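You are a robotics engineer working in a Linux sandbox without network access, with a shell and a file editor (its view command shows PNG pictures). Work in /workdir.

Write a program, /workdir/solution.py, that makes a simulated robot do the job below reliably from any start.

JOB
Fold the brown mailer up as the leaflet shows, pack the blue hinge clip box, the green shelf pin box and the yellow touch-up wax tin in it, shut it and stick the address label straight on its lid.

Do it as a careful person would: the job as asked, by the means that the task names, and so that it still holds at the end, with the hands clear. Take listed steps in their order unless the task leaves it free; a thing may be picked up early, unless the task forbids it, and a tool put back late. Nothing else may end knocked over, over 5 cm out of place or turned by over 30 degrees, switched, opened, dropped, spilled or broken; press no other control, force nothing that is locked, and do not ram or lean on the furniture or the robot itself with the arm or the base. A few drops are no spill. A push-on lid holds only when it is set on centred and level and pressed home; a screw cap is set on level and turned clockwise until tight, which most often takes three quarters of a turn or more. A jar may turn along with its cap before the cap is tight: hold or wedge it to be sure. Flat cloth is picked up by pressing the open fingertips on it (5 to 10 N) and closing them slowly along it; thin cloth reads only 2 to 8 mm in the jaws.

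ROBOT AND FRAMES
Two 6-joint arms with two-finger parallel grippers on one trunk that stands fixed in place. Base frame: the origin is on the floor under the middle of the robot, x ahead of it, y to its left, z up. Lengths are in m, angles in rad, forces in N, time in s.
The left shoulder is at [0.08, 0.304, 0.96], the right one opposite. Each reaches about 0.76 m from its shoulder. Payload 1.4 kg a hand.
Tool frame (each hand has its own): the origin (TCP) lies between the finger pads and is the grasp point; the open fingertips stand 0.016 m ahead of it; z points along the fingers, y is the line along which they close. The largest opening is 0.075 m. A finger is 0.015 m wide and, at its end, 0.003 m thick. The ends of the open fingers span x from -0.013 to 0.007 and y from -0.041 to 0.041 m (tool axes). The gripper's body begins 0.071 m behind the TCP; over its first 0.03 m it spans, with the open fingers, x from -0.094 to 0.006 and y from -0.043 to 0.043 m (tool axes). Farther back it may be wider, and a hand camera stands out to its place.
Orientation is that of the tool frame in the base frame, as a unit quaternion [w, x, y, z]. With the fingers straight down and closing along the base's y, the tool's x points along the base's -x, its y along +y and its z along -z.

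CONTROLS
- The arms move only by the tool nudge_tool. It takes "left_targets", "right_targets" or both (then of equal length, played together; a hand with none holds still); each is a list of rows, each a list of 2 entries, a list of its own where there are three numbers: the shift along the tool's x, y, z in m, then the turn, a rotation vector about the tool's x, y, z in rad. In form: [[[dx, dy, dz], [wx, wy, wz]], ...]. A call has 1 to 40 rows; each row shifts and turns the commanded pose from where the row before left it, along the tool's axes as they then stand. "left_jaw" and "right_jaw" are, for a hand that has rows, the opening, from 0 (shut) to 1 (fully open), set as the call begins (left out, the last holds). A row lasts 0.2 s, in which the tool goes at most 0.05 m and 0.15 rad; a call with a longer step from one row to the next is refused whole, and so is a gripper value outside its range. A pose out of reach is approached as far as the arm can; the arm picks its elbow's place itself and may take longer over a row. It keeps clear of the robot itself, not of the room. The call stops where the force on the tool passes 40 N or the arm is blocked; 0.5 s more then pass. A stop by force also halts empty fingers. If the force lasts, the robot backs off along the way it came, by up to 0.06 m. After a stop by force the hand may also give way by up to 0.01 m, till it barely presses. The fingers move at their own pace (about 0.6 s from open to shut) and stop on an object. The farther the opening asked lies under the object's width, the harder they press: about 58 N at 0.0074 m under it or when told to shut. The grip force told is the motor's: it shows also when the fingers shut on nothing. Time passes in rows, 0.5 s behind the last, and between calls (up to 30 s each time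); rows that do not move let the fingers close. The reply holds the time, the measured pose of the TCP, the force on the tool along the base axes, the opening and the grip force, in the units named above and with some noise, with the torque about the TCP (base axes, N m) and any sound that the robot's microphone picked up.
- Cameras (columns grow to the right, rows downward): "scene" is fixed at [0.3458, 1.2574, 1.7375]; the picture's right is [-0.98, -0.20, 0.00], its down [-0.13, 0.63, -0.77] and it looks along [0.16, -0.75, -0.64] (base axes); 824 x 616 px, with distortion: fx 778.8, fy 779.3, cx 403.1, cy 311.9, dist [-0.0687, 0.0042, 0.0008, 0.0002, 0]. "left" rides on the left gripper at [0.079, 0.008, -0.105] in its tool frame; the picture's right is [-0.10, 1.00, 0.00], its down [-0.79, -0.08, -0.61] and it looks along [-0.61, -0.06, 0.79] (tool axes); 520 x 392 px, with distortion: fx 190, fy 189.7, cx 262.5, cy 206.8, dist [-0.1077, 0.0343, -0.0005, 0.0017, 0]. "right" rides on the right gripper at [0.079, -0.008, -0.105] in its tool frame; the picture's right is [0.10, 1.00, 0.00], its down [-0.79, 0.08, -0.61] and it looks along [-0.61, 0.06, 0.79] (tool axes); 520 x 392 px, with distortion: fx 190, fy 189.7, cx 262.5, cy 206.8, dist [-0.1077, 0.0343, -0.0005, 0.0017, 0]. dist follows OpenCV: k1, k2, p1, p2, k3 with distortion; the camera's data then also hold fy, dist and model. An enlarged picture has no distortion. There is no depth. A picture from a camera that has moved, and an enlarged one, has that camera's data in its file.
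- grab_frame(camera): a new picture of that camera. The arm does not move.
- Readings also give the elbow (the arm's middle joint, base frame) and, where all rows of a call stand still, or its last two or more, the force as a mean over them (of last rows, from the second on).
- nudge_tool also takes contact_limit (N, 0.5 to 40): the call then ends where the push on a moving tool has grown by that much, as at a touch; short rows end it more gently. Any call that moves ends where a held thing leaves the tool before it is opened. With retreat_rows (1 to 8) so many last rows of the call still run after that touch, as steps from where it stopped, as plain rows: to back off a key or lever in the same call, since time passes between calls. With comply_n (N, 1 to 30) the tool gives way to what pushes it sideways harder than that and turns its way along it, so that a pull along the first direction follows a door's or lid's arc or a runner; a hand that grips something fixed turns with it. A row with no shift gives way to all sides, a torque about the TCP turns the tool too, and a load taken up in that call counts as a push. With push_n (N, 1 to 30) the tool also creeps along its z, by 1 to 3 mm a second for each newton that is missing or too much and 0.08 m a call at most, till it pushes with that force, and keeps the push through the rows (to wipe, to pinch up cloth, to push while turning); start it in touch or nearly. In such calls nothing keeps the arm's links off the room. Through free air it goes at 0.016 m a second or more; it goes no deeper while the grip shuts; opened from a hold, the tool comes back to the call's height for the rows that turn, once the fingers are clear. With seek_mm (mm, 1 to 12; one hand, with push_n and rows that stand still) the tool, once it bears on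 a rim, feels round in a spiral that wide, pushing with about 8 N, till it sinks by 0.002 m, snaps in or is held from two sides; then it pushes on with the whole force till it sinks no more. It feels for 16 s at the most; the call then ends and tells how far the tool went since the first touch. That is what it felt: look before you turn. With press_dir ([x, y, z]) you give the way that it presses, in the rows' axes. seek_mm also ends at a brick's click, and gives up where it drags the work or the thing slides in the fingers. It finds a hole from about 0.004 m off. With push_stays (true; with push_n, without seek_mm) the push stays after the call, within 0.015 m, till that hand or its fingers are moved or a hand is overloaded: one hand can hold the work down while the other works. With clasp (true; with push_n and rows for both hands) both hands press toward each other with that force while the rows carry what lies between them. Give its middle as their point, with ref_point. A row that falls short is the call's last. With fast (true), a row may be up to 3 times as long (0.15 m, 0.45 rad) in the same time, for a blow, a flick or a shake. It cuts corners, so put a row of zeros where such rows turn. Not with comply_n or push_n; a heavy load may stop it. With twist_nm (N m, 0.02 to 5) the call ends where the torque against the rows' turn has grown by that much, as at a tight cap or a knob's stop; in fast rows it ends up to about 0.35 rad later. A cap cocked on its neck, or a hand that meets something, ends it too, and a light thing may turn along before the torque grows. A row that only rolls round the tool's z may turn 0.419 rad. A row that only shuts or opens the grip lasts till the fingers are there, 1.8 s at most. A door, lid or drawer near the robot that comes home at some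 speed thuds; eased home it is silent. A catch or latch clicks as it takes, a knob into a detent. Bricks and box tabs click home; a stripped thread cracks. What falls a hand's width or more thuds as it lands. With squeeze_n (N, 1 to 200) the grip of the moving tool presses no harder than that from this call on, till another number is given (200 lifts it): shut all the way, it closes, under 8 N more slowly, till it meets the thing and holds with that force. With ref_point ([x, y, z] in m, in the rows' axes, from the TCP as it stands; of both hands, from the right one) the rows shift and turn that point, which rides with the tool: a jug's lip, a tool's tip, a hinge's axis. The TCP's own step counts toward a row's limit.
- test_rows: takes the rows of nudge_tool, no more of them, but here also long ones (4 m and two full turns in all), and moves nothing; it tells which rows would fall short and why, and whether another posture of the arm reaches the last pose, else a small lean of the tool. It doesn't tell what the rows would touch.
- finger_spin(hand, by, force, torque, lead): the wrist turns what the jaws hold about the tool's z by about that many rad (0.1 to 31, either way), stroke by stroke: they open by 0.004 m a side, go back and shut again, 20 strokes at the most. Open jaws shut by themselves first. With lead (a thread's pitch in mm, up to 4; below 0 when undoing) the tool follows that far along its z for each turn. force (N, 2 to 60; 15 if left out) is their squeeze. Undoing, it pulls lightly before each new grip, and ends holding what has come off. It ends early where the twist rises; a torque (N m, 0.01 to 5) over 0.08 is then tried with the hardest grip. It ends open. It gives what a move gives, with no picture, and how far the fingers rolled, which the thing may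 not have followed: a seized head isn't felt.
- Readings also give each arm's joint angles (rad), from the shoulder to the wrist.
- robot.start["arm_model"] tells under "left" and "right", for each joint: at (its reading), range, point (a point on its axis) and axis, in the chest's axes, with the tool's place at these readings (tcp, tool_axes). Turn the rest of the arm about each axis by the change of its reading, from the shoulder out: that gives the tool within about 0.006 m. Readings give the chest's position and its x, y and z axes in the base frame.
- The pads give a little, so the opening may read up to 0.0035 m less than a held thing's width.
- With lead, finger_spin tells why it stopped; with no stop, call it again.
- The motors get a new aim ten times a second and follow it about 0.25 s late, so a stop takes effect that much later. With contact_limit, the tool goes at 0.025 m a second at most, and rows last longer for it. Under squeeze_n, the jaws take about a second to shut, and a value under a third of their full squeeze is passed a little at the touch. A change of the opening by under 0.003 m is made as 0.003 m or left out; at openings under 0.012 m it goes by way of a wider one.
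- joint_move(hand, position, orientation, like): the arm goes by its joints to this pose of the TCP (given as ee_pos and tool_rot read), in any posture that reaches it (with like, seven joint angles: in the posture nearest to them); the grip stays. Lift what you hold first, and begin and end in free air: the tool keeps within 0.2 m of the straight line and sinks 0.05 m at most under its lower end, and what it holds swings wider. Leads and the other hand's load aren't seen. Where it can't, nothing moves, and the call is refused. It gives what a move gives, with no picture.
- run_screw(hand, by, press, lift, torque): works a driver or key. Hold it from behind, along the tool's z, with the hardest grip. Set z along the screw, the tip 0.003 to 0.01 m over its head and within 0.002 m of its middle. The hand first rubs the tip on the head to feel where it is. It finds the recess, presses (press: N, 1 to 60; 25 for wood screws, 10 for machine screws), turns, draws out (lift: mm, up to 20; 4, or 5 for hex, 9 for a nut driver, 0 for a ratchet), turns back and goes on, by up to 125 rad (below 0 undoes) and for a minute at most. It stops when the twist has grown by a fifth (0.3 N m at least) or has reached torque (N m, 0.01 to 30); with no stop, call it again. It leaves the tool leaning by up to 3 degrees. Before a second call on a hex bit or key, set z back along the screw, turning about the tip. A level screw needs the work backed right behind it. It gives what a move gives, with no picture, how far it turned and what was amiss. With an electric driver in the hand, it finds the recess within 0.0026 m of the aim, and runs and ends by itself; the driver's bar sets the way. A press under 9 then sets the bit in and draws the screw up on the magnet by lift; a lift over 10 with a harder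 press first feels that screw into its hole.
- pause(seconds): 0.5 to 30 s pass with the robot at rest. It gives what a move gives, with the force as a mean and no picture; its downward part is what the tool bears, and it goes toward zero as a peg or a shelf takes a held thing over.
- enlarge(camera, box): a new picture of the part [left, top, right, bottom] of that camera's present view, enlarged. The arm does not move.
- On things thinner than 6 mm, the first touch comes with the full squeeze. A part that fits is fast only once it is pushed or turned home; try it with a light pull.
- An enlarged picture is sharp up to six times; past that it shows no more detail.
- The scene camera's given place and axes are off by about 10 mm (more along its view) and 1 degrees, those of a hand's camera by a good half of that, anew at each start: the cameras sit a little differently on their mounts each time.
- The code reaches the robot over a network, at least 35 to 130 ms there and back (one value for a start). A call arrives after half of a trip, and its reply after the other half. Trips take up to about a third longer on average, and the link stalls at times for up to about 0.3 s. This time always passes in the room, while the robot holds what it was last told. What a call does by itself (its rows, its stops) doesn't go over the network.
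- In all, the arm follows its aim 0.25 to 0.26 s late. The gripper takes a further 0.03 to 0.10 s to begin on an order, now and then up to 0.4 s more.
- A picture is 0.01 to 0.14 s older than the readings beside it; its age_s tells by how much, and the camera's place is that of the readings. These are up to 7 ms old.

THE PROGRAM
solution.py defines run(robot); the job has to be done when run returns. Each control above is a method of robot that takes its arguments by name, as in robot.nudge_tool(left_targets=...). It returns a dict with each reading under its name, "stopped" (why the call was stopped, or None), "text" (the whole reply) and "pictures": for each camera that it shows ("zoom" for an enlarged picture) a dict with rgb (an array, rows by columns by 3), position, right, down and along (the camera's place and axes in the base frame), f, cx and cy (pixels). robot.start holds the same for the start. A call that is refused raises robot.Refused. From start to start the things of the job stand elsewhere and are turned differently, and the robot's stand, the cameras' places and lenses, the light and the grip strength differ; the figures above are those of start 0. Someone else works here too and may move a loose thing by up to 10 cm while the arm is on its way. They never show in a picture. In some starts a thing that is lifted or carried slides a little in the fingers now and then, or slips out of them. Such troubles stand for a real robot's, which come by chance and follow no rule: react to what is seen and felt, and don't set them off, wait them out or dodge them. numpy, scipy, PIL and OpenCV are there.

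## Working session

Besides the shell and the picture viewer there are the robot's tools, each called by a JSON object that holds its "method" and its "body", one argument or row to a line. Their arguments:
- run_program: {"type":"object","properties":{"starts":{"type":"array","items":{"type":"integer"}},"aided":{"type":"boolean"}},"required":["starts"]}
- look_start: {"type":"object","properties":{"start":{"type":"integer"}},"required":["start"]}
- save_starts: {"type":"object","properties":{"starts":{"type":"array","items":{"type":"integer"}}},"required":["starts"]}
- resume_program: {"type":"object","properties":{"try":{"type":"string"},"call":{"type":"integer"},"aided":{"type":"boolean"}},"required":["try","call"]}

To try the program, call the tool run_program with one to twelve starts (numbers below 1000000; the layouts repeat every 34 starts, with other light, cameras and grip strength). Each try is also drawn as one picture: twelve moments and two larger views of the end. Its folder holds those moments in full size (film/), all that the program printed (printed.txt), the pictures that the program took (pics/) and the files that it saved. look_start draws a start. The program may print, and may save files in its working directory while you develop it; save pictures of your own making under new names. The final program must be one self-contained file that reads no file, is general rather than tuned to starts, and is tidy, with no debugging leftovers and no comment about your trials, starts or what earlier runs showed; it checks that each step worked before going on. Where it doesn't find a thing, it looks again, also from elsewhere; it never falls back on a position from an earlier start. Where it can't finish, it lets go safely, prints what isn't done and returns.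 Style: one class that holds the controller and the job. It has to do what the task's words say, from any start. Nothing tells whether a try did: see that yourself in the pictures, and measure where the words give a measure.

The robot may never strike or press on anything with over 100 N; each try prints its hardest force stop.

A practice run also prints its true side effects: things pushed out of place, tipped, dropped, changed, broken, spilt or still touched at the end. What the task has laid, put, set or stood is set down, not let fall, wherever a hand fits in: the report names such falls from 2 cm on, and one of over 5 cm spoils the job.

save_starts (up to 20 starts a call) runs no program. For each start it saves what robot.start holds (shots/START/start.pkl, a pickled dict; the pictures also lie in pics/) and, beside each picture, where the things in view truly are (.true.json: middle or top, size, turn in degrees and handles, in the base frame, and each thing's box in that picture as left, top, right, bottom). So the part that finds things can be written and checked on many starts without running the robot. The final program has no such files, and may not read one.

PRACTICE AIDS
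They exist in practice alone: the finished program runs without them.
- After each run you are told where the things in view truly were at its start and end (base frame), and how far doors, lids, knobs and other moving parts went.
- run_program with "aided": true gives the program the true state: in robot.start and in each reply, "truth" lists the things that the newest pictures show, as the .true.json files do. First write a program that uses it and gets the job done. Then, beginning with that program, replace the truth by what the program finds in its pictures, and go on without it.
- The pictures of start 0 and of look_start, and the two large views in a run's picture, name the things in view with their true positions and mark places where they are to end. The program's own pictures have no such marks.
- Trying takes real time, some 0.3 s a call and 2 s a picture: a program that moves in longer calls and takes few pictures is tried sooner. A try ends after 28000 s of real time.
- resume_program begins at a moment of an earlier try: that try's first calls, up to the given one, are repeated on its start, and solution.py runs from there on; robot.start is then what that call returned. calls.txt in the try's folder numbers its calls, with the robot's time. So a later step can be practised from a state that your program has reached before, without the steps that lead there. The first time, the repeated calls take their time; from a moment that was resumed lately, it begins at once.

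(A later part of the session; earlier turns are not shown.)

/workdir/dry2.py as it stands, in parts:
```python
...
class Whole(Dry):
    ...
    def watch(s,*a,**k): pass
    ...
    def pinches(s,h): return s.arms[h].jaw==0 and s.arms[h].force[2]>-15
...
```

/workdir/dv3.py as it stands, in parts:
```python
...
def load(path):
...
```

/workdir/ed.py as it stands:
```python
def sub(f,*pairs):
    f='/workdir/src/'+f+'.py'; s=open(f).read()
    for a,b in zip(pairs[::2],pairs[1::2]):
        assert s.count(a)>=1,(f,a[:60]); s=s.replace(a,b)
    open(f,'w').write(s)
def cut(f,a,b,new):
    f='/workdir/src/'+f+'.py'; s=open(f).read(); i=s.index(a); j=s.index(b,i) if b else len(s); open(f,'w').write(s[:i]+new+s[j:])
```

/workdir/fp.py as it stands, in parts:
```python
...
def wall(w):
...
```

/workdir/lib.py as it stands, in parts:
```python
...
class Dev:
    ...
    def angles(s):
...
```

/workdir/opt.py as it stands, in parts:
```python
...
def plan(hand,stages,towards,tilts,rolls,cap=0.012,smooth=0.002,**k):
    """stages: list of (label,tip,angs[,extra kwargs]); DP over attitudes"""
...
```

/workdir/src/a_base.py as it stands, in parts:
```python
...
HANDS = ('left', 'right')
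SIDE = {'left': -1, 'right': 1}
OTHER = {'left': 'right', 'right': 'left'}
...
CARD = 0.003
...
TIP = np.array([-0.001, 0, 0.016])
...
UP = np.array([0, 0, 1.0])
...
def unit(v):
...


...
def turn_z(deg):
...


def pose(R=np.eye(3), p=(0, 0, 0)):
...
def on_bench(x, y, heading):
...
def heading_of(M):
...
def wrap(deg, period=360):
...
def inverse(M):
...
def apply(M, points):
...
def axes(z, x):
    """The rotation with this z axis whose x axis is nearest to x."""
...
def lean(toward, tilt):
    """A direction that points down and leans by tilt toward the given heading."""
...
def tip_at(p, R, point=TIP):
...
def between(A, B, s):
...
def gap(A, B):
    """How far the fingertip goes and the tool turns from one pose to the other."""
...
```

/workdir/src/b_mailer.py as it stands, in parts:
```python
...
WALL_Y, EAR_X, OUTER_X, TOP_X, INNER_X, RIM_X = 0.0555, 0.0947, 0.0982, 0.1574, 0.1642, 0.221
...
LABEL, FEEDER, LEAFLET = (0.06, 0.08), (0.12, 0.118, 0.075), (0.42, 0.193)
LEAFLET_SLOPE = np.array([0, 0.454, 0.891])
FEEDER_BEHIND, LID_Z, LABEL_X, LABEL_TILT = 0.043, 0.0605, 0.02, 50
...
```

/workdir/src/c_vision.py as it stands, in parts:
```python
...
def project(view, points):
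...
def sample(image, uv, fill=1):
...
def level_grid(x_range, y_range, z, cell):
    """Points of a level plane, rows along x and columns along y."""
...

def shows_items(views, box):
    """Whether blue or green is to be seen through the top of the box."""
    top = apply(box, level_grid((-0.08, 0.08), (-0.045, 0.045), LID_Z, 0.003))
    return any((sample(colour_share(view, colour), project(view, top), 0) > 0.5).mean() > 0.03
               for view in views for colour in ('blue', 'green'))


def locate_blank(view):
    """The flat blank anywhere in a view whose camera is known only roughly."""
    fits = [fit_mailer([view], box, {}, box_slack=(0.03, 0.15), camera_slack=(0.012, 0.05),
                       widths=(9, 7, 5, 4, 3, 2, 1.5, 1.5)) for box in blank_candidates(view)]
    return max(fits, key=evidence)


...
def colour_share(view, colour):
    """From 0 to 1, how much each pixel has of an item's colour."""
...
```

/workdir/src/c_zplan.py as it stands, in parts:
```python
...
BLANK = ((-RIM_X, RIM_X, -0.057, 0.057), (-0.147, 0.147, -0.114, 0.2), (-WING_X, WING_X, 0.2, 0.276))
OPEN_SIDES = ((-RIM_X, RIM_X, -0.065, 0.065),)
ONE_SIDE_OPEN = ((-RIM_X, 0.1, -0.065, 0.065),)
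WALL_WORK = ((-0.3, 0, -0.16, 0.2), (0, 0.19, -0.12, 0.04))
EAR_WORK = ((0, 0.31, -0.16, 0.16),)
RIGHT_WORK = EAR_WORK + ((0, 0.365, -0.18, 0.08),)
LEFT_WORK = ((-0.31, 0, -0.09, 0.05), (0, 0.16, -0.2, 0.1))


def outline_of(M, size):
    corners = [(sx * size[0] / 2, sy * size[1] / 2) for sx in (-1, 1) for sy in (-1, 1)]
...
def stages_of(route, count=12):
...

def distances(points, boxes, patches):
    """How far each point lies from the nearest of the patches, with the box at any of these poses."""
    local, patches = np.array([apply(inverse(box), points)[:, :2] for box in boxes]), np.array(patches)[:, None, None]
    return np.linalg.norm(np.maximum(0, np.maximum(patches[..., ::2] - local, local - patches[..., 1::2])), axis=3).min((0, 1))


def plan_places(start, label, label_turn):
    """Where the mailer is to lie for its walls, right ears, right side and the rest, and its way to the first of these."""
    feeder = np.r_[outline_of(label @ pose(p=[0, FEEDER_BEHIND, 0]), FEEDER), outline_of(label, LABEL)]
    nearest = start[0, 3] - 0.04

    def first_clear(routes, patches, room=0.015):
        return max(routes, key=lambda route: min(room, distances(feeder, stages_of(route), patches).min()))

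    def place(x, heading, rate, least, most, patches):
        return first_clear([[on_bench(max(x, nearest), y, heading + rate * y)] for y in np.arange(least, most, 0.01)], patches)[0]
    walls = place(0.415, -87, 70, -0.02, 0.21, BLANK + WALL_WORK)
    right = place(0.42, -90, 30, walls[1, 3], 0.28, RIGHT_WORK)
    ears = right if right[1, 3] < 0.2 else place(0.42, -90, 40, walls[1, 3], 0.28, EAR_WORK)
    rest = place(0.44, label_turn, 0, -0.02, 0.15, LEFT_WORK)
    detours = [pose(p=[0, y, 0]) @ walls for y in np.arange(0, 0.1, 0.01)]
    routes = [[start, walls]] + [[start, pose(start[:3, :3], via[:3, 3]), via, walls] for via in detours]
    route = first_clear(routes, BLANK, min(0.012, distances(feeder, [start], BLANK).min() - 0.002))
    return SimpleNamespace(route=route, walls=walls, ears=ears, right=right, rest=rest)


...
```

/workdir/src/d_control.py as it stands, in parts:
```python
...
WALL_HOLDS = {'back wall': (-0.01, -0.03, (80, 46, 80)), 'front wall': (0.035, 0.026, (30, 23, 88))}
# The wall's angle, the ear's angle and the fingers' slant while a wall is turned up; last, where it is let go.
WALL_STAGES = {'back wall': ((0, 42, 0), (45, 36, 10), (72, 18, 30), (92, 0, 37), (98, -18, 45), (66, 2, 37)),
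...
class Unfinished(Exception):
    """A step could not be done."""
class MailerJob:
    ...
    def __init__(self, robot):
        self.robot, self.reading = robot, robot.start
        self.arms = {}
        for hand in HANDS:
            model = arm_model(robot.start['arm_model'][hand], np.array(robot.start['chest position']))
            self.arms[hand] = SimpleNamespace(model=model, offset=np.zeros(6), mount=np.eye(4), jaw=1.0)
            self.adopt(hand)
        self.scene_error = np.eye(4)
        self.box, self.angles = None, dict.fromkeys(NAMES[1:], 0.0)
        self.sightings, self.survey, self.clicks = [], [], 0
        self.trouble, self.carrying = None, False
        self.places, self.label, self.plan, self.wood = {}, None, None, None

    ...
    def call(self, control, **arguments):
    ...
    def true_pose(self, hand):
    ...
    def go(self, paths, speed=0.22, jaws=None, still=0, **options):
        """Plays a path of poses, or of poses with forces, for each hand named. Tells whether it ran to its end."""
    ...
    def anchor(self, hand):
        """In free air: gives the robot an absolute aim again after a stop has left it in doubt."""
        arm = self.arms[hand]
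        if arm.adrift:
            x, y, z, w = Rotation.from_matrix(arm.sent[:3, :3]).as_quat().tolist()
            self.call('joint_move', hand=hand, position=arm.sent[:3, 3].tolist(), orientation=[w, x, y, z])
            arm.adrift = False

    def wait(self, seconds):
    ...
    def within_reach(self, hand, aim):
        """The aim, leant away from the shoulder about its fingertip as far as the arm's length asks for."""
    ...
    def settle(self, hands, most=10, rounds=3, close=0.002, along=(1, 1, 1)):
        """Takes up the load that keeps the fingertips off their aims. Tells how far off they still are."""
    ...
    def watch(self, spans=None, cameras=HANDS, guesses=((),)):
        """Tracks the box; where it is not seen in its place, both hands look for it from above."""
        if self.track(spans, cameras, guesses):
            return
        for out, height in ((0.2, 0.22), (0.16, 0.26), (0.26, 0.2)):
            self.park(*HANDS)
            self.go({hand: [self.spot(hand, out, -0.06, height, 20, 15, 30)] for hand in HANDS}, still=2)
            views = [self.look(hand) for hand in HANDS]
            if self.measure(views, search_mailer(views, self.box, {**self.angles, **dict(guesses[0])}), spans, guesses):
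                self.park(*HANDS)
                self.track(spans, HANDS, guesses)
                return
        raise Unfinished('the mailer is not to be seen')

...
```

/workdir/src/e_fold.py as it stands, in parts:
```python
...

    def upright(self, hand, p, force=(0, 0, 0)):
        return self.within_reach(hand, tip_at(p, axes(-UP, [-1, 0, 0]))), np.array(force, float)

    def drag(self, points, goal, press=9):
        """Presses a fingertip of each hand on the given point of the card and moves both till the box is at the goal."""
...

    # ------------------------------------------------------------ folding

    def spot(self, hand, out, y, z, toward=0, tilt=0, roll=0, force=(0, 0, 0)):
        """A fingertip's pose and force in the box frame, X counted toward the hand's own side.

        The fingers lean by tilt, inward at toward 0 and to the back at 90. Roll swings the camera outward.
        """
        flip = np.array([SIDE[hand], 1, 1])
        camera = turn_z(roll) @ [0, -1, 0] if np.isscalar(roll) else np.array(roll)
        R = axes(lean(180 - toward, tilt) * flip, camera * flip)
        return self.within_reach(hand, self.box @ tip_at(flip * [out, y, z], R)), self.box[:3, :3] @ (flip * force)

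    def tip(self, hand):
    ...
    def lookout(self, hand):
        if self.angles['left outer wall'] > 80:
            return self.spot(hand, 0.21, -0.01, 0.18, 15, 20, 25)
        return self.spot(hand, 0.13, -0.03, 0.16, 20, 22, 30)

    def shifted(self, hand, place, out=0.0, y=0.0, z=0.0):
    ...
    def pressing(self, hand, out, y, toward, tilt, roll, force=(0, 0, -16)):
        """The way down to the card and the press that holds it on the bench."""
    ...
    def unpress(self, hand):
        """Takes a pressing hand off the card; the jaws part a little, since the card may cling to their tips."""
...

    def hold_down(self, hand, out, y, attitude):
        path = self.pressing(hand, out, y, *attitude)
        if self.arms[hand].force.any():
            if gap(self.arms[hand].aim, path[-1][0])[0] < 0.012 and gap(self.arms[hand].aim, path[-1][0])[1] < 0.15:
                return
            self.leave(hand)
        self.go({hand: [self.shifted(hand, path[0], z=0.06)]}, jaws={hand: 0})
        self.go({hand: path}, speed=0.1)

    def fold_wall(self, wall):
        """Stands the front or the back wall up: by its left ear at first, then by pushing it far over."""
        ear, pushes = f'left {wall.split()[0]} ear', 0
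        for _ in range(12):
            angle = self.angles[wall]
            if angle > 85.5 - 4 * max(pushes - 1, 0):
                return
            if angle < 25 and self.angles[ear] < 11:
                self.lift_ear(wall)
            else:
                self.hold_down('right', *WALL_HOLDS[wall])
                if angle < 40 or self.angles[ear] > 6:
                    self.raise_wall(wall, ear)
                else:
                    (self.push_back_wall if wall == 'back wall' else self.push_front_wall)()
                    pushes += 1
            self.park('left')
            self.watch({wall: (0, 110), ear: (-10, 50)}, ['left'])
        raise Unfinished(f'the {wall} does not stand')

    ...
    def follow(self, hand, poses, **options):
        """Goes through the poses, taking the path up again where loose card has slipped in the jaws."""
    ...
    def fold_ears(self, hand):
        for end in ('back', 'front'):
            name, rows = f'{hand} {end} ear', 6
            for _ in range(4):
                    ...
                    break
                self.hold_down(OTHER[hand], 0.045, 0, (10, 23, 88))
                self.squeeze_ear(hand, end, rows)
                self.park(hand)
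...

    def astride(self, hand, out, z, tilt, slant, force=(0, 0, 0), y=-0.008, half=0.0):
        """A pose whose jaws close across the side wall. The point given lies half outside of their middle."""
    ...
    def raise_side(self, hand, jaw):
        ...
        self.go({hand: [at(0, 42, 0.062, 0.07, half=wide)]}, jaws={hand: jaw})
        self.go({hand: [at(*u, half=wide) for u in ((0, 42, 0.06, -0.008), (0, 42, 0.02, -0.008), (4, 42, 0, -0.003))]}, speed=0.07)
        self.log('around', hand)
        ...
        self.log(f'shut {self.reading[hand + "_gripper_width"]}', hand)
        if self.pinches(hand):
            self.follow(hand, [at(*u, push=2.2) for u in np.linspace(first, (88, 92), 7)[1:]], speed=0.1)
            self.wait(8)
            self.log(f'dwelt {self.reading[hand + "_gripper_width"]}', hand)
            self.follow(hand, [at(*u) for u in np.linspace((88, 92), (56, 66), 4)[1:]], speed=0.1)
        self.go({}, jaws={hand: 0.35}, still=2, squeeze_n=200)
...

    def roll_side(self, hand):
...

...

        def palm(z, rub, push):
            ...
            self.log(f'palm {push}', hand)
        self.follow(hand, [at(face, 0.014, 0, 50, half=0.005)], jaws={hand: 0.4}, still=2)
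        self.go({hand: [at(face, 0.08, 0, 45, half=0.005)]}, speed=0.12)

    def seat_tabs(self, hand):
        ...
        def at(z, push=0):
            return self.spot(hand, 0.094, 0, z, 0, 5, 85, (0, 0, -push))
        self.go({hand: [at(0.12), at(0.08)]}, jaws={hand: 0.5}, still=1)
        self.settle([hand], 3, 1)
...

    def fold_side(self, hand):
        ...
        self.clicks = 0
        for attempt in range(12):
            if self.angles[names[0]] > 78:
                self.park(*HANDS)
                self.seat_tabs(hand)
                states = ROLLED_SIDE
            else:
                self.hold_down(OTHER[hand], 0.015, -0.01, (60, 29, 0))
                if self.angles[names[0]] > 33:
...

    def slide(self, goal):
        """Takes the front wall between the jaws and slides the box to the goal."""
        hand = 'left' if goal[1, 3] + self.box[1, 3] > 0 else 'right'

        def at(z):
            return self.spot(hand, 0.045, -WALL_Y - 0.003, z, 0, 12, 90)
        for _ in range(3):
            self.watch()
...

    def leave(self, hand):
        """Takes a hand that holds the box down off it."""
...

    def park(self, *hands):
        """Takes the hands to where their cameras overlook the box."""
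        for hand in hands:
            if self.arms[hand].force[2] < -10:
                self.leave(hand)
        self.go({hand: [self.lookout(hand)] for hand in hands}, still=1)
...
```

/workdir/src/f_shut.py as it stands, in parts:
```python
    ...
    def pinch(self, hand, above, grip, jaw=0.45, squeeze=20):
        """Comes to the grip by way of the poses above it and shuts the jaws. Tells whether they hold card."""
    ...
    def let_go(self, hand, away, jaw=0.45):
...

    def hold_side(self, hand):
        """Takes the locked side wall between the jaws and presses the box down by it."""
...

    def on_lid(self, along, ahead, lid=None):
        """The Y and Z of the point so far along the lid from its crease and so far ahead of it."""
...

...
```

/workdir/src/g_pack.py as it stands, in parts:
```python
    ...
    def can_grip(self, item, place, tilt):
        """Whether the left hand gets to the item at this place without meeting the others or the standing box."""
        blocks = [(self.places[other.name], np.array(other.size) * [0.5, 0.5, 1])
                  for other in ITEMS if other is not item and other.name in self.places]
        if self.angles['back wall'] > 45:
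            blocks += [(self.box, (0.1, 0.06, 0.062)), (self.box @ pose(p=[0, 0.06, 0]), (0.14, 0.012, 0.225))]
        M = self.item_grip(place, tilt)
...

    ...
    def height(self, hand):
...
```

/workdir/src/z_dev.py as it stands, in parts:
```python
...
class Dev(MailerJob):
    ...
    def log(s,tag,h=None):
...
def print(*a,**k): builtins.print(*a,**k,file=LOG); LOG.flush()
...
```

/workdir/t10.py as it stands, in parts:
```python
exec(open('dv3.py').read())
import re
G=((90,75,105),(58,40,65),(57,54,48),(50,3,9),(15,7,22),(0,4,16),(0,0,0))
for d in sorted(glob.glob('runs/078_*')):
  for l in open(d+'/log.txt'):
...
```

```bash
cd /workdir && cp -r src src_bak_0913 && python3 - <<'E'
from ed import *
sub('c_zplan',"""LEFT_WORK = ((-0.31, 0, -0.09, 0.05), (0, 0.16, -0.2, 0.1))
""","""LEFT_WORK = ((-0.31, 0, -0.09, 0.05), (0, 0.16, -0.2, 0.1))
# How far back the left arm comes, reckoned on the bench along the leaflet's slope, while it raises the back wall.
BACK_WORK = ((-0.39, -0.12, 0, 0.21),)
""")
cut('c_zplan',"def plan_places(",None,'''def plan_places(start, label, leaflet):
    """Where the mailer is to lie for its back wall, front wall, right ears, right side and the rest, and its way there."""
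    feeder = np.r_[outline_of(label @ pose(p=[0, FEEDER_BEHIND, 0]), FEEDER), outline_of(label, LABEL)]
    stand, nearest = outline_of(leaflet, LEAFLET), start[0, 3] - 0.04

    def first_clear(routes, *obstacles):
        """The first route on which the patches keep off the points by the room asked for, or else the roomiest one."""
        return max(routes, key=lambda route: min(0, *(distances(points, stages_of(route), patches).min() - room
                                                      for points, patches, room in obstacles)))

    def place(x, heading, rate, least, most, patches):
        places = [[on_bench(max(x, nearest), y, heading + rate * y)] for y in np.arange(least, most, 0.01)]
        return first_clear(places, (feeder, patches, 0.015))[0]
    walls = place(0.415, -87, 70, -0.02, 0.21, BLANK + WALL_WORK)
    right = place(0.42, -90, 30, walls[1, 3], 0.28, RIGHT_WORK)
    ears = right if right[1, 3] < 0.2 else place(0.42, -90, 40, walls[1, 3], 0.28, EAR_WORK)
    rest = place(0.44, -88, 0, -0.02, 0.15, LEFT_WORK)
    others = [on_bench(max(0.395, nearest), y, max(heading, 70 * y - 87))
              for y in np.arange(-0.06, 0.145, 0.01) for heading in (-90, -78, -70, -62)]
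    back = first_clear([[M] for M in [walls] + sorted(others, key=lambda M: np.dot(gap(M, walls), (1, 0.2)))],
                       (feeder, BLANK + WALL_WORK, 0.015), (stand, BLANK + BACK_WORK, 0.02))[0]
    vias = [pose(p=[x, y, 0]) @ back for x in (0, max(0.34, nearest) - back[0, 3]) for y in np.arange(-0.04, 0.1, 0.01)]
    routes = [[start, back]] + [[start, pose(start[:3, :3], via[:3, 3]), via, back]
                                for via in sorted(vias, key=lambda via: gap(via, back)[0])]
    route = first_clear(routes, *((points, BLANK, min(0.012, distances(points, [start], BLANK).min() - 0.002))
                                  for points in (feeder, stand)))
    return SimpleNamespace(route=route, back=back, walls=walls, ears=ears, right=right, rest=rest)


def room_left(points, plan):
    """How far each point lies from all that the plan takes up."""
    return np.min([distances(points, stages_of(route), patches) for route, patches in (
        (plan.route, BLANK), ([plan.back, plan.walls], WALL_WORK), ([plan.back, plan.walls, plan.right], OPEN_SIDES),
        ([plan.right, plan.rest], ONE_SIDE_OPEN), ([plan.rest], LEFT_WORK))], 0)
''')
E
cat > t19.py <<'E'
import pickle,json,glob,time
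for f in ('a_base','b_mailer','c_vision','c_zplan'): exec(open(f'src/{f}.py').read())
R=pickle.load(open('leaf.pkl','rb'))
def truth(i):
    T={}
    for f in glob.glob(f'/workdir/shots/{i}/pics/*.true.json'):
        t=json.load(open(f)); t=t if isinstance(t,list) else t.get('things',t); T.update({x['name']:x for x in t})
    return T
S=lambda M:'(%.0f %.0f %.0f)'%(M[0,3]*1e3,M[1,3]*1e3,heading_of(M))
if __name__=='__main__':
  for s in range(34):
    T=truth(s); b=T['brown mailer']; l=T['address label']; L=on_bench(*R[s]); B=on_bench(*b['centre'][:2],b['yaw']); lab=pose(turn_z(l['yaw']),l['centre'])
    t=time.time(); p=plan_places(B,lab,L); t=time.time()-t
    feeder = np.r_[outline_of(lab @ pose(p=[0, FEEDER_BEHIND, 0]), FEEDER), outline_of(lab, LABEL)]; st=outline_of(L,LEAFLET)
    d=lambda pts,r,pa: '%.0f'%(distances(pts,stages_of(r),pa).min()*1e3)
    print(s,f'{t:.1f}s',S(B),len(p.route),S(p.route[1]) if len(p.route)>2 else '','back',S(p.back) if p.back is not p.walls else '=','walls',S(p.walls),'route',d(feeder,p.route,BLANK),d(st,p.route,BLANK),'back',d(feeder,[p.back],BLANK+WALL_WORK),d(st,[p.back],BLANK+BACK_WORK),'ears',d(st,[p.walls],((-.36,-.12,0,.13),)))
E
python3 t19.py
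```

```text
0 0.2s (454 119 -80) 2  back = walls (415 130 -78) route 6 61 back 24 96 ears 246
1 0.2s (353 119 -93) 2  back = walls (415 30 -85) route 22 55 back 22 55 ears 177
2 0.2s (440 25 -105) 4 (400 -10 -105) back (400 -10 -78) walls (415 90 -81) route 0 8 back 0 8 ears 86
3 0.2s (424 2 -120) 4 (395 30 -120) back (395 30 -85) walls (415 30 -85) route 18 26 back 26 26 ears 147
4 0.2s (456 28 -124) 2  back = walls (416 -20 -88) route 63 70 back 63 88 ears 234
5 0.2s (487 -29 -89) 2  back = walls (447 -20 -88) route 64 45 back 77 74 ears 205
6 0.2s (449 90 -118) 2  back = walls (415 50 -84) route 18 35 back 18 65 ears 214
7 0.2s (380 152 -106) 4 (340 90 -106) back (395 90 -70) walls (415 100 -80) route 9 7 back 9 7 ears 144
8 0.2s (434 33 -84) 2  back = walls (415 -10 -88) route 18 91 back 18 145 ears 228
9 0.2s (447 55 44) 4 (415 140 44) back = walls (415 140 -77) route 18 76 back 19 84 ears 255
10 0.2s (470 67 32) 2  back = walls (430 70 -82) route 17 0 back 18 21 ears 101
11 0.2s (442 117 -107) 2  back = walls (415 80 -81) route 25 83 back 25 83 ears 205
12 0.2s (423 19 -101) 2  back (395 -10 -88) walls (415 0 -87) route 13 8 back 13 14 ears 117
13 0.2s (468 19 -135) 4 (428 10 -135) back = walls (428 10 -86) route 4 31 back 24 39 ears 184
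14 0.2s (446 123 -95) 2  back = walls (415 60 -83) route 16 95 back 16 145 ears 289
15 0.2s (391 137 -76) 2  back = walls (415 50 -84) route 22 0 back 22 41 ears 121
16 0.2s (331 23 -93) 4 (395 40 -93) back (395 30 -85) walls (415 40 -84) route 15 14 back 15 24 ears 101
17 0.2s (371 103 -131) 2  back (395 -30 -78) walls (415 50 -84) route 0 20 back 0 5 ears 39
18 0.2s (453 106 -80) 2  back = walls (415 70 -82) route 19 93 back 19 135 ears 283
19 0.2s (402 119 -117) 2  back = walls (415 90 -81) route 12 29 back 23 34 ears 182
20 0.2s (338 79 -58) 4 (340 20 -58) back (395 20 -70) walls (415 40 -84) route 10 8 back 10 22 ears 57
21 0.2s (324 -24 -124) 2  back (395 -60 -70) walls (415 -20 -88) route 0 17 back 0 7 ears 7
22 0.2s (444 111 -75) 2  back = walls (415 100 -80) route 20 48 back 20 81 ears 242
23 0.2s (416 94 -120) 2  back = walls (415 60 -83) route 15 18 back 15 25 ears 178
24 0.2s (443 5 -82) 2  back = walls (415 -20 -88) route 59 66 back 59 77 ears 162
25 0.2s (411 0 -70) 4 (395 0 -70) back (395 0 -87) walls (415 0 -87) route 14 25 back 33 28 ears 149
26 0.2s (457 189 -105) 2  back = walls (417 0 -87) route 26 67 back 26 145 ears 230
27 0.2s (376 -8 -115) 4 (395 -60 -115) back (395 -60 -70) walls (415 -20 -88) route 9 12 back 13 15 ears 10
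28 0.2s (401 -54 -101) 2  back = walls (415 -20 -88) route 43 32 back 65 33 ears 180
29 0.2s (465 16 -99) 2  back = walls (425 -20 -88) route 44 50 back 44 62 ears 196
30 0.2s (384 5 -91) 2  back = walls (415 -20 -88) route 20 80 back 20 80 ears 195
31 0.2s (483 141 -88) 2  back = walls (443 80 -81) route 25 37 back 25 86 ears 243
32 0.2s (418 -9 -96) 2  back = walls (415 -20 -88) route 46 48 back 46 48 ears 184
33 0.2s (408 162 -57) 2  back = walls (415 140 -77) route 18 45 back 18 56 ears 207
```

```bash
cd /workdir && python3 - <<'E'
from ed import *
cut('c_zplan',"def distances(","def plan_places(",'''def distances(points, boxes, patches):
    """How far each point lies outside the nearest of the patches, with the box at any of these poses."""
    local, patches = np.array([apply(inverse(box), points)[:, :2] for box in boxes]), np.array(patches)[:, None, None]
    beyond = np.maximum(patches[..., ::2] - local, local - patches[..., 1::2])
    return (np.linalg.norm(np.maximum(beyond, 0), axis=3) + np.minimum(beyond.max(3), 0)).min((0, 1))


''')
cut('c_zplan',"    def first_clear(","    def place(",'''    def first_clear(routes, patches, room=0.015, behind=None, room_behind=0.02):
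        """The first route that keeps the patches off the feeder and those behind off the leaflet, or the roomiest."""
        def lack(route):
            stages = stages_of(route)
            return max(0, 4 * (room - distances(feeder, stages, patches).min()),
                       room_behind - distances(stand, stages, behind).min() if behind else 0)
        return min(routes, key=lack)

''')
sub('c_zplan',"""        places = [[on_bench(max(x, nearest), y, heading + rate * y)] for y in np.arange(least, most, 0.01)]
        return first_clear(places, (feeder, patches, 0.015))[0]
""","""        return first_clear([[on_bench(max(x, nearest), y, heading + rate * y)] for y in np.arange(least, most, 0.01)], patches)[0]
""","(feeder, BLANK + WALL_WORK, 0.015), (stand, BLANK + BACK_WORK, 0.02))[0]","BLANK + WALL_WORK, behind=BLANK + BACK_WORK)[0]",
"""    route = first_clear(routes, *((points, BLANK, min(0.012, distances(points, [start], BLANK).min() - 0.002))
                                  for points in (feeder, stand)))
""","""    room, room_behind = (min(0.012, distances(points, [start, back][::k], BLANK).min() - 0.002) for points, k in ((feeder, 1), (stand, 1)))
    route = first_clear(routes, BLANK, room, BLANK, room_behind)
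""")
sub('c_zplan',"""    room, room_behind = (min(0.012, distances(points, [start, back][::k], BLANK).min() - 0.002) for points, k in ((feeder, 1), (stand, 1)))
""","""    room, room_behind = (min(0.012, distances(points, [start, back], BLANK).min() - 0.002) for points in (feeder, stand))
""")
E
python3 t19.py
```

```text
0 0.1s (454 119 -80) 2  back = walls (415 130 -78) route 6 61 back 24 96 ears 246
1 0.1s (353 119 -93) 2  back = walls (415 30 -85) route 22 55 back 22 55 ears 177
2 0.1s (440 25 -105) 4 (400 50 -105) back (400 70 -70) walls (415 90 -81) route -22 -17 back 9 -17 ears 86
3 0.1s (424 2 -120) 4 (395 30 -120) back (395 30 -85) walls (415 30 -85) route 18 26 back 26 26 ears 147
4 0.1s (456 28 -124) 2  back = walls (416 -20 -88) route 63 70 back 63 88 ears 234
5 0.1s (487 -29 -89) 2  back = walls (447 -20 -88) route 64 45 back 77 74 ears 205
6 0.1s (449 90 -118) 2  back = walls (415 50 -84) route 18 35 back 18 65 ears 214
7 0.1s (380 152 -106) 4 (340 100 -106) back (395 100 -70) walls (415 100 -80) route 19 3 back 19 3 ears 144
8 0.1s (434 33 -84) 2  back = walls (415 -10 -88) route 18 91 back 18 145 ears 228
9 0.1s (447 55 44) 4 (415 140 44) back = walls (415 140 -77) route 18 76 back 19 84 ears 255
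10 0.1s (470 67 32) 4 (430 60 32) back = walls (430 70 -82) route 7 -3 back 18 21 ears 101
11 0.1s (442 117 -107) 2  back = walls (415 80 -81) route 25 83 back 25 83 ears 205
12 0.1s (423 19 -101) 2  back (395 -10 -88) walls (415 0 -87) route 13 8 back 13 14 ears 117
13 0.1s (468 19 -135) 4 (428 10 -135) back = walls (428 10 -86) route 4 31 back 24 39 ears 184
14 0.1s (446 123 -95) 2  back = walls (415 60 -83) route 16 95 back 16 145 ears 289
15 0.1s (391 137 -76) 2  back = walls (415 50 -84) route 22 -2 back 22 41 ears 121
16 0.1s (331 23 -93) 4 (395 40 -93) back (395 30 -85) walls (415 40 -84) route 15 14 back 15 24 ears 101
17 0.1s (371 103 -131) 4 (395 40 -131) back (395 40 -78) walls (415 50 -84) route 8 -12 back 8 -5 ears 39
18 0.1s (453 106 -80) 2  back = walls (415 70 -82) route 19 93 back 19 135 ears 283
19 0.1s (402 119 -117) 2  back = walls (415 90 -81) route 12 29 back 23 34 ears 182
20 0.1s (338 79 -58) 4 (340 30 -58) back (395 30 -78) walls (415 40 -84) route 15 8 back 15 15 ears 57
21 0.1s (324 -24 -124) 2  back (395 -30 -70) walls (415 -20 -88) route 11 1 back 11 -1 ears 7
22 0.1s (444 111 -75) 2  back = walls (415 100 -80) route 20 48 back 20 81 ears 242
23 0.1s (416 94 -120) 2  back = walls (415 60 -83) route 15 18 back 15 25 ears 178
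24 0.1s (443 5 -82) 2  back = walls (415 -20 -88) route 59 66 back 59 77 ears 162
25 0.1s (411 0 -70) 4 (395 0 -70) back (395 0 -87) walls (415 0 -87) route 14 25 back 33 28 ears 149
26 0.1s (457 189 -105) 2  back = walls (417 0 -87) route 26 67 back 26 145 ears 230
27 0.1s (376 -8 -115) 4 (395 -50 -115) back (395 -60 -70) walls (415 -20 -88) route 13 6 back 13 15 ears 10
28 0.1s (401 -54 -101) 2  back = walls (415 -20 -88) route 43 32 back 65 33 ears 180
29 0.1s (465 16 -99) 2  back = walls (425 -20 -88) route 44 50 back 44 62 ears 196
30 0.1s (384 5 -91) 2  back = walls (415 -20 -88) route 20 80 back 20 80 ears 195
31 0.1s (483 141 -88) 2  back = walls (443 80 -81) route 25 37 back 25 86 ears 243
32 0.1s (418 -9 -96) 2  back = walls (415 -20 -88) route 46 48 back 46 48 ears 184
33 0.1s (408 162 -57) 2  back = walls (415 140 -77) route 18 45 back 18 56 ears 207
```

```bash
cd /workdir && python3 - <<'E'
from ed import *
# ---- control
sub('d_control',"mount=np.eye(4), jaw=1.0)","mount=np.eye(4), jaw=1.0, holding=False)",
"self.places, self.label, self.plan, self.wood = {}, None, None, None","self.places, self.label, self.leaflet, self.wood = {}, None, None, None\n        self.plan, self.station = None, None",
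"""            self.call('joint_move', hand=hand, position=arm.sent[:3, 3].tolist(), orientation=[w, x, y, z])
            arm.adrift = False
""","""            with suppress(self.robot.Refused):
                self.call('joint_move', hand=hand, position=arm.sent[:3, 3].tolist(), orientation=[w, x, y, z])
                arm.adrift = False
""",
"self.go({hand: [self.spot(hand, out, -0.06, height, 20, 15, 30)] for hand in HANDS}, still=2)","self.go({hand: [self.overview(hand, out, -0.06, height, 20, 15, 30)] for hand in HANDS}, still=2)",
"# The wall's angle, the ear's angle","EAR_HOLD, SIDE_HOLD = (0.045, 0, (35, 25, 80)), (0.015, -0.01, (60, 29, 0))\n# The wall's angle, the ear's angle")
sub('a_base',"import re\n","import re\nfrom contextlib import suppress\n")
# ---- sliding
cut('e_fold',"    def upright(","    # ------------------------------------------------------------ folding",'''    def drag(self, points, goal, level=CARD, tilt=0, press=9):
        """Presses a fingertip of each hand on the given point of the card and moves both till the box is at the goal."""
        def at(hand, box, z, force=(0, 0, 0)):
            R = box[:3, :3] @ axes(lean(90, tilt), [0, -1, 0]) if tilt else axes(-UP, [-1, 0, 0])
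            return self.within_reach(hand, tip_at(apply(box, [*points[hand], level + z]), R)), np.array(force, float)
        self.go({h: [at(h, self.box, 0.1), at(h, self.box, 0.012)] for h in HANDS}, jaws={h: 0 for h in HANDS})
        stages, paths = [between(self.box, goal, u) for u in np.linspace(0, 1, 6)], {}
        for h in HANDS:
            pulls = [0.52 * press * unit(apply(b, [*points[h], 0]) - apply(a, [*points[h], 0]) + 1e-9)
                     for a, b in zip(stages, stages[1:])]
            paths[h] = [at(h, self.box, 0, -UP * press), at(h, self.box, 0, pulls[0] - UP * press)]
            paths[h] += [at(h, box, 0, pull - UP * press) for box, pull in zip(stages[1:], pulls)]
        if self.go(paths, speed=0.07, still=1):
            self.settle(HANDS, 7, 2, 0.006, (1, 1, 0))
        tips, spots = (np.array([complex(*p[h][:2]) for h in HANDS])
                       for p in ({h: apply(self.true_pose(h), TIP) for h in HANDS}, points))
        turn = np.angle((tips[0] - tips[1]) / (spots[0] - spots[1]))
        middle = tips.mean() - np.exp(1j * turn) * spots.mean()
        self.box = on_bench(middle.real, middle.imag, np.degrees(turn))
        for h in HANDS: self.log('dragged', h)
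        self.go({h: [at(h, self.box, z) for z in (0, 0.017, 0.127)] for h in HANDS}, still=1)

    def slide(self, goal):
        """Takes the front wall between the jaws and slides the box to the goal."""
        hand = 'left' if goal[1, 3] + self.box[1, 3] > 0 else 'right'

        def at(z):
            return self.spot(hand, 0.045, -WALL_Y - 0.003, z, 0, 12, 90)
        aside = 0.2 + max(0, SIDE[hand] * (goal[1, 3] - self.box[1, 3]))
        self.go({OTHER[hand]: [self.overview(OTHER[hand], aside, -0.03, 0.18, 20, 22, 30)]})
        self.pinch(hand, [at(0.12), at(0.08)], at(0.036))
        start, path = self.box, []
        for u in np.linspace(0, 1, 5)[1:]:
            self.box = between(start, goal, u)
            path.append(at(0.036))
        self.follow(hand, path, speed=0.08, still=1)
        self.log('slid', hand)
        self.let_go(hand, [at(0.1)])

    def bring(self, goal):
        """Moves the mailer to the goal in the way that its state allows, turning it by an eighth of a turn at a time."""
        self.station = goal
        for attempt in range(9):
            far, turn = gap(self.box, goal)
            if max(far / 0.012, turn / 0.06) < max(1, attempt / 3):
                return
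            stop = between(self.box, goal, 0.8 / max(turn, 0.8))
            if self.angles['back wall'] < 20:
                self.drag({hand: -0.1 * SIDE[hand] * between(self.box, stop, 0.5)[1, :2] for hand in HANDS}, stop)
            else:
                if self.angles['lid'] > 86:
                    self.drag({hand: (0.075 * SIDE[hand], 0) for hand in HANDS}, stop, LID_Z)
                elif self.angles['front wall'] < 78:
                    self.drag({hand: (0.125 * SIDE[hand], -0.025) for hand in HANDS}, stop, tilt=20)
                else:
                    self.slide(stop)
                self.park(*HANDS)
            self.watch()
        raise Unfinished('the mailer does not slide to its place')

    def go_on_at(self, station):
        """Takes both hands clear, looks for the mailer and brings it to the station."""
        self.park(*HANDS)
        self.watch()
        self.bring(station)

    def keep_place(self):
        """Brings the mailer back if it has been pushed far off its station."""
        if np.greater(gap(self.box, self.station), (0.035, 0.17)).any():
            self.go_on_at(self.station)
            self.park(*HANDS)

''')
cut('e_fold',"    def slide(self, goal):\n        \"\"\"Takes the front wall between the jaws and slides the box to the goal.\"\"\"\n        hand = 'left' if goal[1, 3] + self.box[1, 3] > 0 else 'right'\n\n        def at(z):\n            return self.spot(hand, 0.045, -WALL_Y - 0.003, z, 0, 12, 90)\n        for _","    def leave(","")
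sub('e_fold',"roll=0, force=(0, 0, 0)):\n        \"\"\"A fingertip's","roll=0, force=(0, 0, 0), box=None):\n        \"\"\"A fingertip's",
"""        flip = np.array([SIDE[hand], 1, 1])
        camera = turn_z(roll) @ [0, -1, 0] if np.isscalar(roll) else np.array(roll)
        R = axes(lean(180 - toward, tilt) * flip, camera * flip)
        return self.within_reach(hand, self.box @ tip_at(flip * [out, y, z], R)), self.box[:3, :3] @ (flip * force)
""","""        flip, box = np.array([SIDE[hand], 1, 1]), self.box if box is None else box
        R = axes(lean(180 - toward, tilt) * flip, turn_z(roll) @ [0, -1, 0] * flip)
        return self.within_reach(hand, box @ tip_at(flip * [out, y, z], R)), box[:3, :3] @ (flip * force)

    def overview(self, hand, *place):
        \"\"\"A spot above the mailer, taken as if its front faced the robot.\"\"\"
        return self.spot(hand, *place, box=on_bench(*self.box[:2, 3], np.clip(wrap(heading_of(self.box) + 90), -15, 20) - 90))
""","return self.spot(hand, 0.21, -0.01, 0.18, 15, 20, 25)","return self.overview(hand, 0.21, -0.01, 0.18, 15, 20, 25)",
"return self.spot(hand, 0.13, -0.03, 0.16, 20, 22, 30)","return self.overview(hand, 0.13, -0.03, 0.16, 20, 22, 30)",
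"""    def hold_down(self, hand, out, y, attitude):
        path = self.pressing(hand, out, y, *attitude)
        if self.arms[hand].force.any():
            if gap(self.arms[hand].aim, path[-1][0])[0] < 0.012 and gap(self.arms[hand].aim, path[-1][0])[1] < 0.15:
                return
            self.leave(hand)
        self.go({hand: [self.shifted(hand, path[0], z=0.06)]}, jaws={hand: 0})
        self.go({hand: path}, speed=0.1)
""","""    def holds_at(self, hand, place):
        \"\"\"Whether the hand presses the box down at this place already. If it holds it otherwise, it lets go.\"\"\"
        arm = self.arms[hand]
        if arm.holding and (not arm.force.any() or np.greater(gap(arm.aim, place[0]), (0.012, 0.15)).any()):
            self.leave(hand)
        return arm.holding

    def hold_down(self, hand, out, y, attitude):
        path = self.pressing(hand, out, y, *attitude)
        if not self.holds_at(hand, path[-1]):
            self.go({hand: [self.shifted(hand, path[0], z=0.06)]}, jaws={hand: 0})
            self.arms[hand].holding = True
            self.go({hand: path}, speed=0.1)
""",
"""                return
            if angle < 25 and""","""                return
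            self.keep_place()
            if angle < 25 and""",
"                self.hold_down(OTHER[hand], 0.045, 0, (10, 23, 88))\n","                self.keep_place()\n                self.hold_down(OTHER[hand], *EAR_HOLD)\n",
"self.hold_down(OTHER[hand], 0.015, -0.01, (60, 29, 0))","self.hold_down(OTHER[hand], *SIDE_HOLD)",
"""        for attempt in range(12):
            if self.angles[names[0]] > 78:
                self.park(*HANDS)
""","""        for attempt in range(12):
            self.keep_place()
            if self.angles[names[0]] > 78:
                self.park(*HANDS)
                self.watch()
""",
"((0, 42, 0.06, -0.008), (0, 42, 0.02, -0.008), (4, 42, 0, -0.003))","((0, 42, 0.06, -0.004), (0, 42, 0.02, -0.004), (4, 42, 0, -0.003))",
"""        self.follow(hand, [at(face, 0.014, 0, 50, half=0.005)], jaws={hand: 0.4}, still=2)
""","""        self.follow(hand, [palm(0.015, 0, 0), at(face, 0.024, 0, 50, half=0.005)], speed=0.04)
        self.go({}, jaws={hand: 0.4}, still=2)
""",
"return self.spot(hand, 0.094, 0, z, 0, 5, 85, (0, 0, -push))","return self.spot(hand, 0.094, -0.012, z, 65, 11, 85, (0, 0, -push))",
"self.go({hand: [at(0.12), at(0.08)]}, jaws={hand: 0.5}, still=1)","self.go({hand: [at(0.12), at(0.08)]}, jaws={hand: 0.3}, still=1)",
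"""        if self.pinches(hand):
            self.let_go(hand, [])
        else:
            self.unpress(hand)
""","""        if self.pinches(hand) or self.tip(hand)[2] > 0.02:
            self.let_go(hand, [])
        else:
            self.unpress(hand)
        self.arms[hand].holding = False
""","            if self.arms[hand].force[2] < -10:\n                self.leave(hand)","            if self.arms[hand].holding:\n                self.leave(hand)")
cut('f_shut',"    def hold_side(","    def on_lid(",'''    def hold_wall(self, hand, above, grip):
        """Takes a wall between the jaws and presses the box down by it."""
        if not self.holds_at(hand, grip):
            self.arms[hand].holding = True
            self.pinch(hand, above, grip, squeeze=40)
            self.go({hand: [(grip[0], -13 * UP)]})

    def hold_side(self, hand):
        *above, grip = (self.astride(hand, 0.095, z, 0, 38, y=y) for y, z in ((-0.05, 0.13), (-0.02, 0.08), (-0.02, 0.036)))
        self.hold_wall(hand, above, grip)

    def hold_front(self, hand):
        *above, grip = (self.spot(hand, out, -WALL_Y - 0.003, z, 0, 52, 90) for out, z in ((0.08, 0.13), (0.06, 0.08), (0.045, 0.038)))
        self.hold_wall(hand, above, grip)

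''')
sub('g_pack',"""        if self.angles['back wall'] > 45:
            blocks +=""","""        blocks.append((self.leaflet @ pose(axes(LEAFLET_SLOPE, [1, 0, 0]), [0, -LEAFLET[1] / 2, 0]), (LEAFLET[0] / 2, 0, 0.3)))
        if self.angles['back wall'] > 45:
            blocks +=""","without meeting the others or the standing box.","without meeting the others, the leaflet or the standing box.")
cut('c_vision',"def shows_items(","def locate_blank(",'''def colour_inside(view, box, colour, z):
    """The area that shows the colour within the box's walls, taken at this height."""
    cell = 0.002
    level = apply(box, level_grid((-0.086, 0.086), (-0.05, 0.05), z, cell))
    return (sample(colour_share(view, colour), project(view, level), 0) > 0.5).sum() * cell ** 2


''')
E
grep -n "shut\|label\|grip\|above\|touch\|laid\|held\|open\|off\|end" runs/079_start3/log.txt | tail -32; ls runs/079_start3 | tail -30
```

```text
167:     off [2 0 0] trim [1 2 2]
175:     off [1 1 -0] trim [0 0 0]
176:     off [-0 2 -0] trim [0 0 0]
177:     off [1 2 3] trim [-0 2 -0]
178:     off [-1 -1 -1] trim [0 3 2]
185:     off [-0 1 -1] trim [0 0 0]
186:     off [-0 2 0] trim [0 0 0]
187:     off [1 2 3] trim [-0 2 0]
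188:     off [-0 -1 -1] trim [1 3 2]
193:     off [2 2 2] trim [0 0 0]
194:     off [-0 0 2] trim [2 2 1]
195:     off [-2 -1 -0] trim [2 2 1]
196:     off [-1 -1 -0] trim [2 2 1]
197:     off [-0 0 -0] trim [2 2 1]
228:525 opened r tip[37 14 218] err[0 0 0] F[0 0 -0] f8 lid=-12 tf=48 dbox[-19 -2 2] tilt18
259:550 opened r tip[30 -7 166] err[5 1 0] F[-1 2 -2] f15 lid=-3 tf=83 dbox[4 -29 -2]
296:== shut call 580 t=998
297:580 grip (-1, -20, 50)   dbox[-9 -2 1]
300:584 label 0.40 [2 -3 0] -0   dbox[-9 -2 1]
301:584 label err [-9 6 0] 2
306:587 shut 0.0004 r tip[300 -112 84] err[1 4 5] F[-0 -1 -1] f1  dbox[-9 -2 1]
309:590 label 0.00 [-1 16 0] 5   dbox[-9 -2 1]
310:== held call 590 t=1016
317:596 above label [19 7 101] yaw0 tilt44 [73 129] l[-203 -5 178] r[27 -10 121]  dbox[-6 -0 2]
319:597 touch label [19 9 87] yaw0 tilt39 [61 113] l[-203 -5 178] r[26 -10 105]  dbox[-6 -0 2]
321:598 laid label [18 -1 69] yaw0 tilt4 [60 78] l[-203 -4 178] r[26 -25 70]  dbox[-6 -1 2]
324:600 held label [18 -1 69] yaw0 tilt1 [60 77] l[27 26 66] r[26 -26 69]  dbox[-6 -1 2]
326:601 open label [18 -3 66] yaw0 tilt1 [59 73] l[27 26 66] r[27 -25 69]  dbox[-6 -1 2]
328:602 off label [19 -4 62] yaw0 tilt1 [58 66] l[27 26 66] r[24 -66 102]  dbox[-6 -1 2]
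334:607 dabbed label [18 -4 60] yaw0 tilt2 [58 62] l[20 -32 68] r[214 -16 179]  dbox[-5 -1 2]
338:610 dabbed label [19 -4 60] yaw0 tilt2 [58 62] l[25 30 72] r[215 -16 179]  dbox[-6 -1 2]
342:616 end 0.25 [-1 -2 0] 2 label [19 -4 60] yaw0 tilt2 [58 62] l[-204 0 182] r[215 -16 179]  dbox[-8 -1 1]
p564_right.png
p577_left.pkl
p577_left.png
p578_right.pkl
p578_right.png
p579_left.pkl
p579_left.png
p580_right.pkl
p580_right.png
p582_right.pkl
p582_right.png
p584_right.pkl
p584_right.png
p590_right.pkl
p590_right.png
p591_left.pkl
p591_left.png
p593_left.pkl
p593_left.png
p613_left.pkl
p613_left.png
p614_right.pkl
p614_right.png
p615_left.pkl
p615_left.png
p616_right.pkl
p616_right.png
pics
printed.txt
solution.py
```

```bash
cd /workdir && python3 -c "
import cv2,numpy as np
d='runs/079_start3/'
im=[cv2.imread(d+f) for f in ('p584_right.png','p590_right.png','p593_left.png','p616_right.png')]
cv2.imwrite('/tmp/m.png',np.vstack([np.hstack(im[:2]),np.hstack(im[2:])]))"; sed -n 296,345p runs/079_start3/log.txt | cut -c1-220
```

```text
== shut call 580 t=998
580 grip (-1, -20, 50)   dbox[-9 -2 1]
   !! 581 hardest press of base, trunk or arm so far: 53 N
   !! 583 hardest press of base, trunk or arm so far: 53 N
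584 label 0.40 [2 -3 0] -0   dbox[-9 -2 1]
584 label err [-9 6 0] 2
   !! 585 hardest press of base, trunk or arm so far: 53 N
   !! 586 hardest press of base, trunk or arm so far: 53 N
586 around r tip[299 -116 80] err[-0 -0 1] F[-1 1 -0] f2  dbox[-9 -2 1]
   !! 587 hardest press of base, trunk or arm so far: 53 N
587 shut 0.0004 r tip[300 -112 84] err[1 4 5] F[-0 -1 -1] f1  dbox[-9 -2 1]
   !! 588 hardest press of base, trunk or arm so far: 53 N
   !! 589 hardest press of base, trunk or arm so far: 53 N
590 label 0.00 [-1 16 0] 5   dbox[-9 -2 1]
== held call 590 t=1016
591 track 0.73 n267  |  dbox[-7 0 2]
   !! 592 hardest press of base, trunk or arm so far: 53 N
593 track 0.74 n263  |  dbox[-6 -0 2]
   !! 594 hardest press of base, trunk or arm so far: 53 N
   !! 595 hardest press of base, trunk or arm so far: 53 N
   !! 596 hardest press of base, trunk or arm so far: 53 N
596 above label [19 7 101] yaw0 tilt44 [73 129] l[-203 -5 178] r[27 -10 121]  dbox[-6 -0 2]
   !! 597 hardest press of base, trunk or arm so far: 53 N
597 touch label [19 9 87] yaw0 tilt39 [61 113] l[-203 -5 178] r[26 -10 105]  dbox[-6 -0 2]
   !! 598 hardest press of base, trunk or arm so far: 53 N
598 laid label [18 -1 69] yaw0 tilt4 [60 78] l[-203 -4 178] r[26 -25 70]  dbox[-6 -1 2]
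   !! 599 hardest press of base, trunk or arm so far: 53 N
   !! 600 hardest press of base, trunk or arm so far: 53 N
600 held label [18 -1 69] yaw0 tilt1 [60 77] l[27 26 66] r[26 -26 69]  dbox[-6 -1 2]
   !! 601 hardest press of base, trunk or arm so far: 53 N
601 open label [18 -3 66] yaw0 tilt1 [59 73] l[27 26 66] r[27 -25 69]  dbox[-6 -1 2]
   !! 602 hardest press of base, trunk or arm so far: 53 N
602 off label [19 -4 62] yaw0 tilt1 [58 66] l[27 26 66] r[24 -66 102]  dbox[-6 -1 2]
   !! 603 hardest press of base, trunk or arm so far: 53 N
   !! 604 hardest press of base, trunk or arm so far: 53 N
   !! 605 hardest press of base, trunk or arm so far: 53 N
   !! 606 hardest press of base, trunk or arm so far: 53 N
   !! 607 hardest press of base, trunk or arm so far: 53 N
607 dabbed label [18 -4 60] yaw0 tilt2 [58 62] l[20 -32 68] r[214 -16 179]  dbox[-5 -1 2]
   !! 608 hardest press of base, trunk or arm so far: 53 N
   !! 609 hardest press of base, trunk or arm so far: 53 N
   !! 610 hardest press of base, trunk or arm so far: 53 N
610 dabbed label [19 -4 60] yaw0 tilt2 [58 62] l[25 30 72] r[215 -16 179]  dbox[-6 -1 2]
   !! 611 hardest press of base, trunk or arm so far: 53 N
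   !! 612 hardest press of base, trunk or arm so far: 53 N
614 track 0.73 n516  |  dbox[-8 -1 1]
616 end 0.25 [-1 -2 0] 2 label [19 -4 60] yaw0 tilt2 [58 62] l[-204 0 182] r[215 -16 179]  dbox[-8 -1 1]
```

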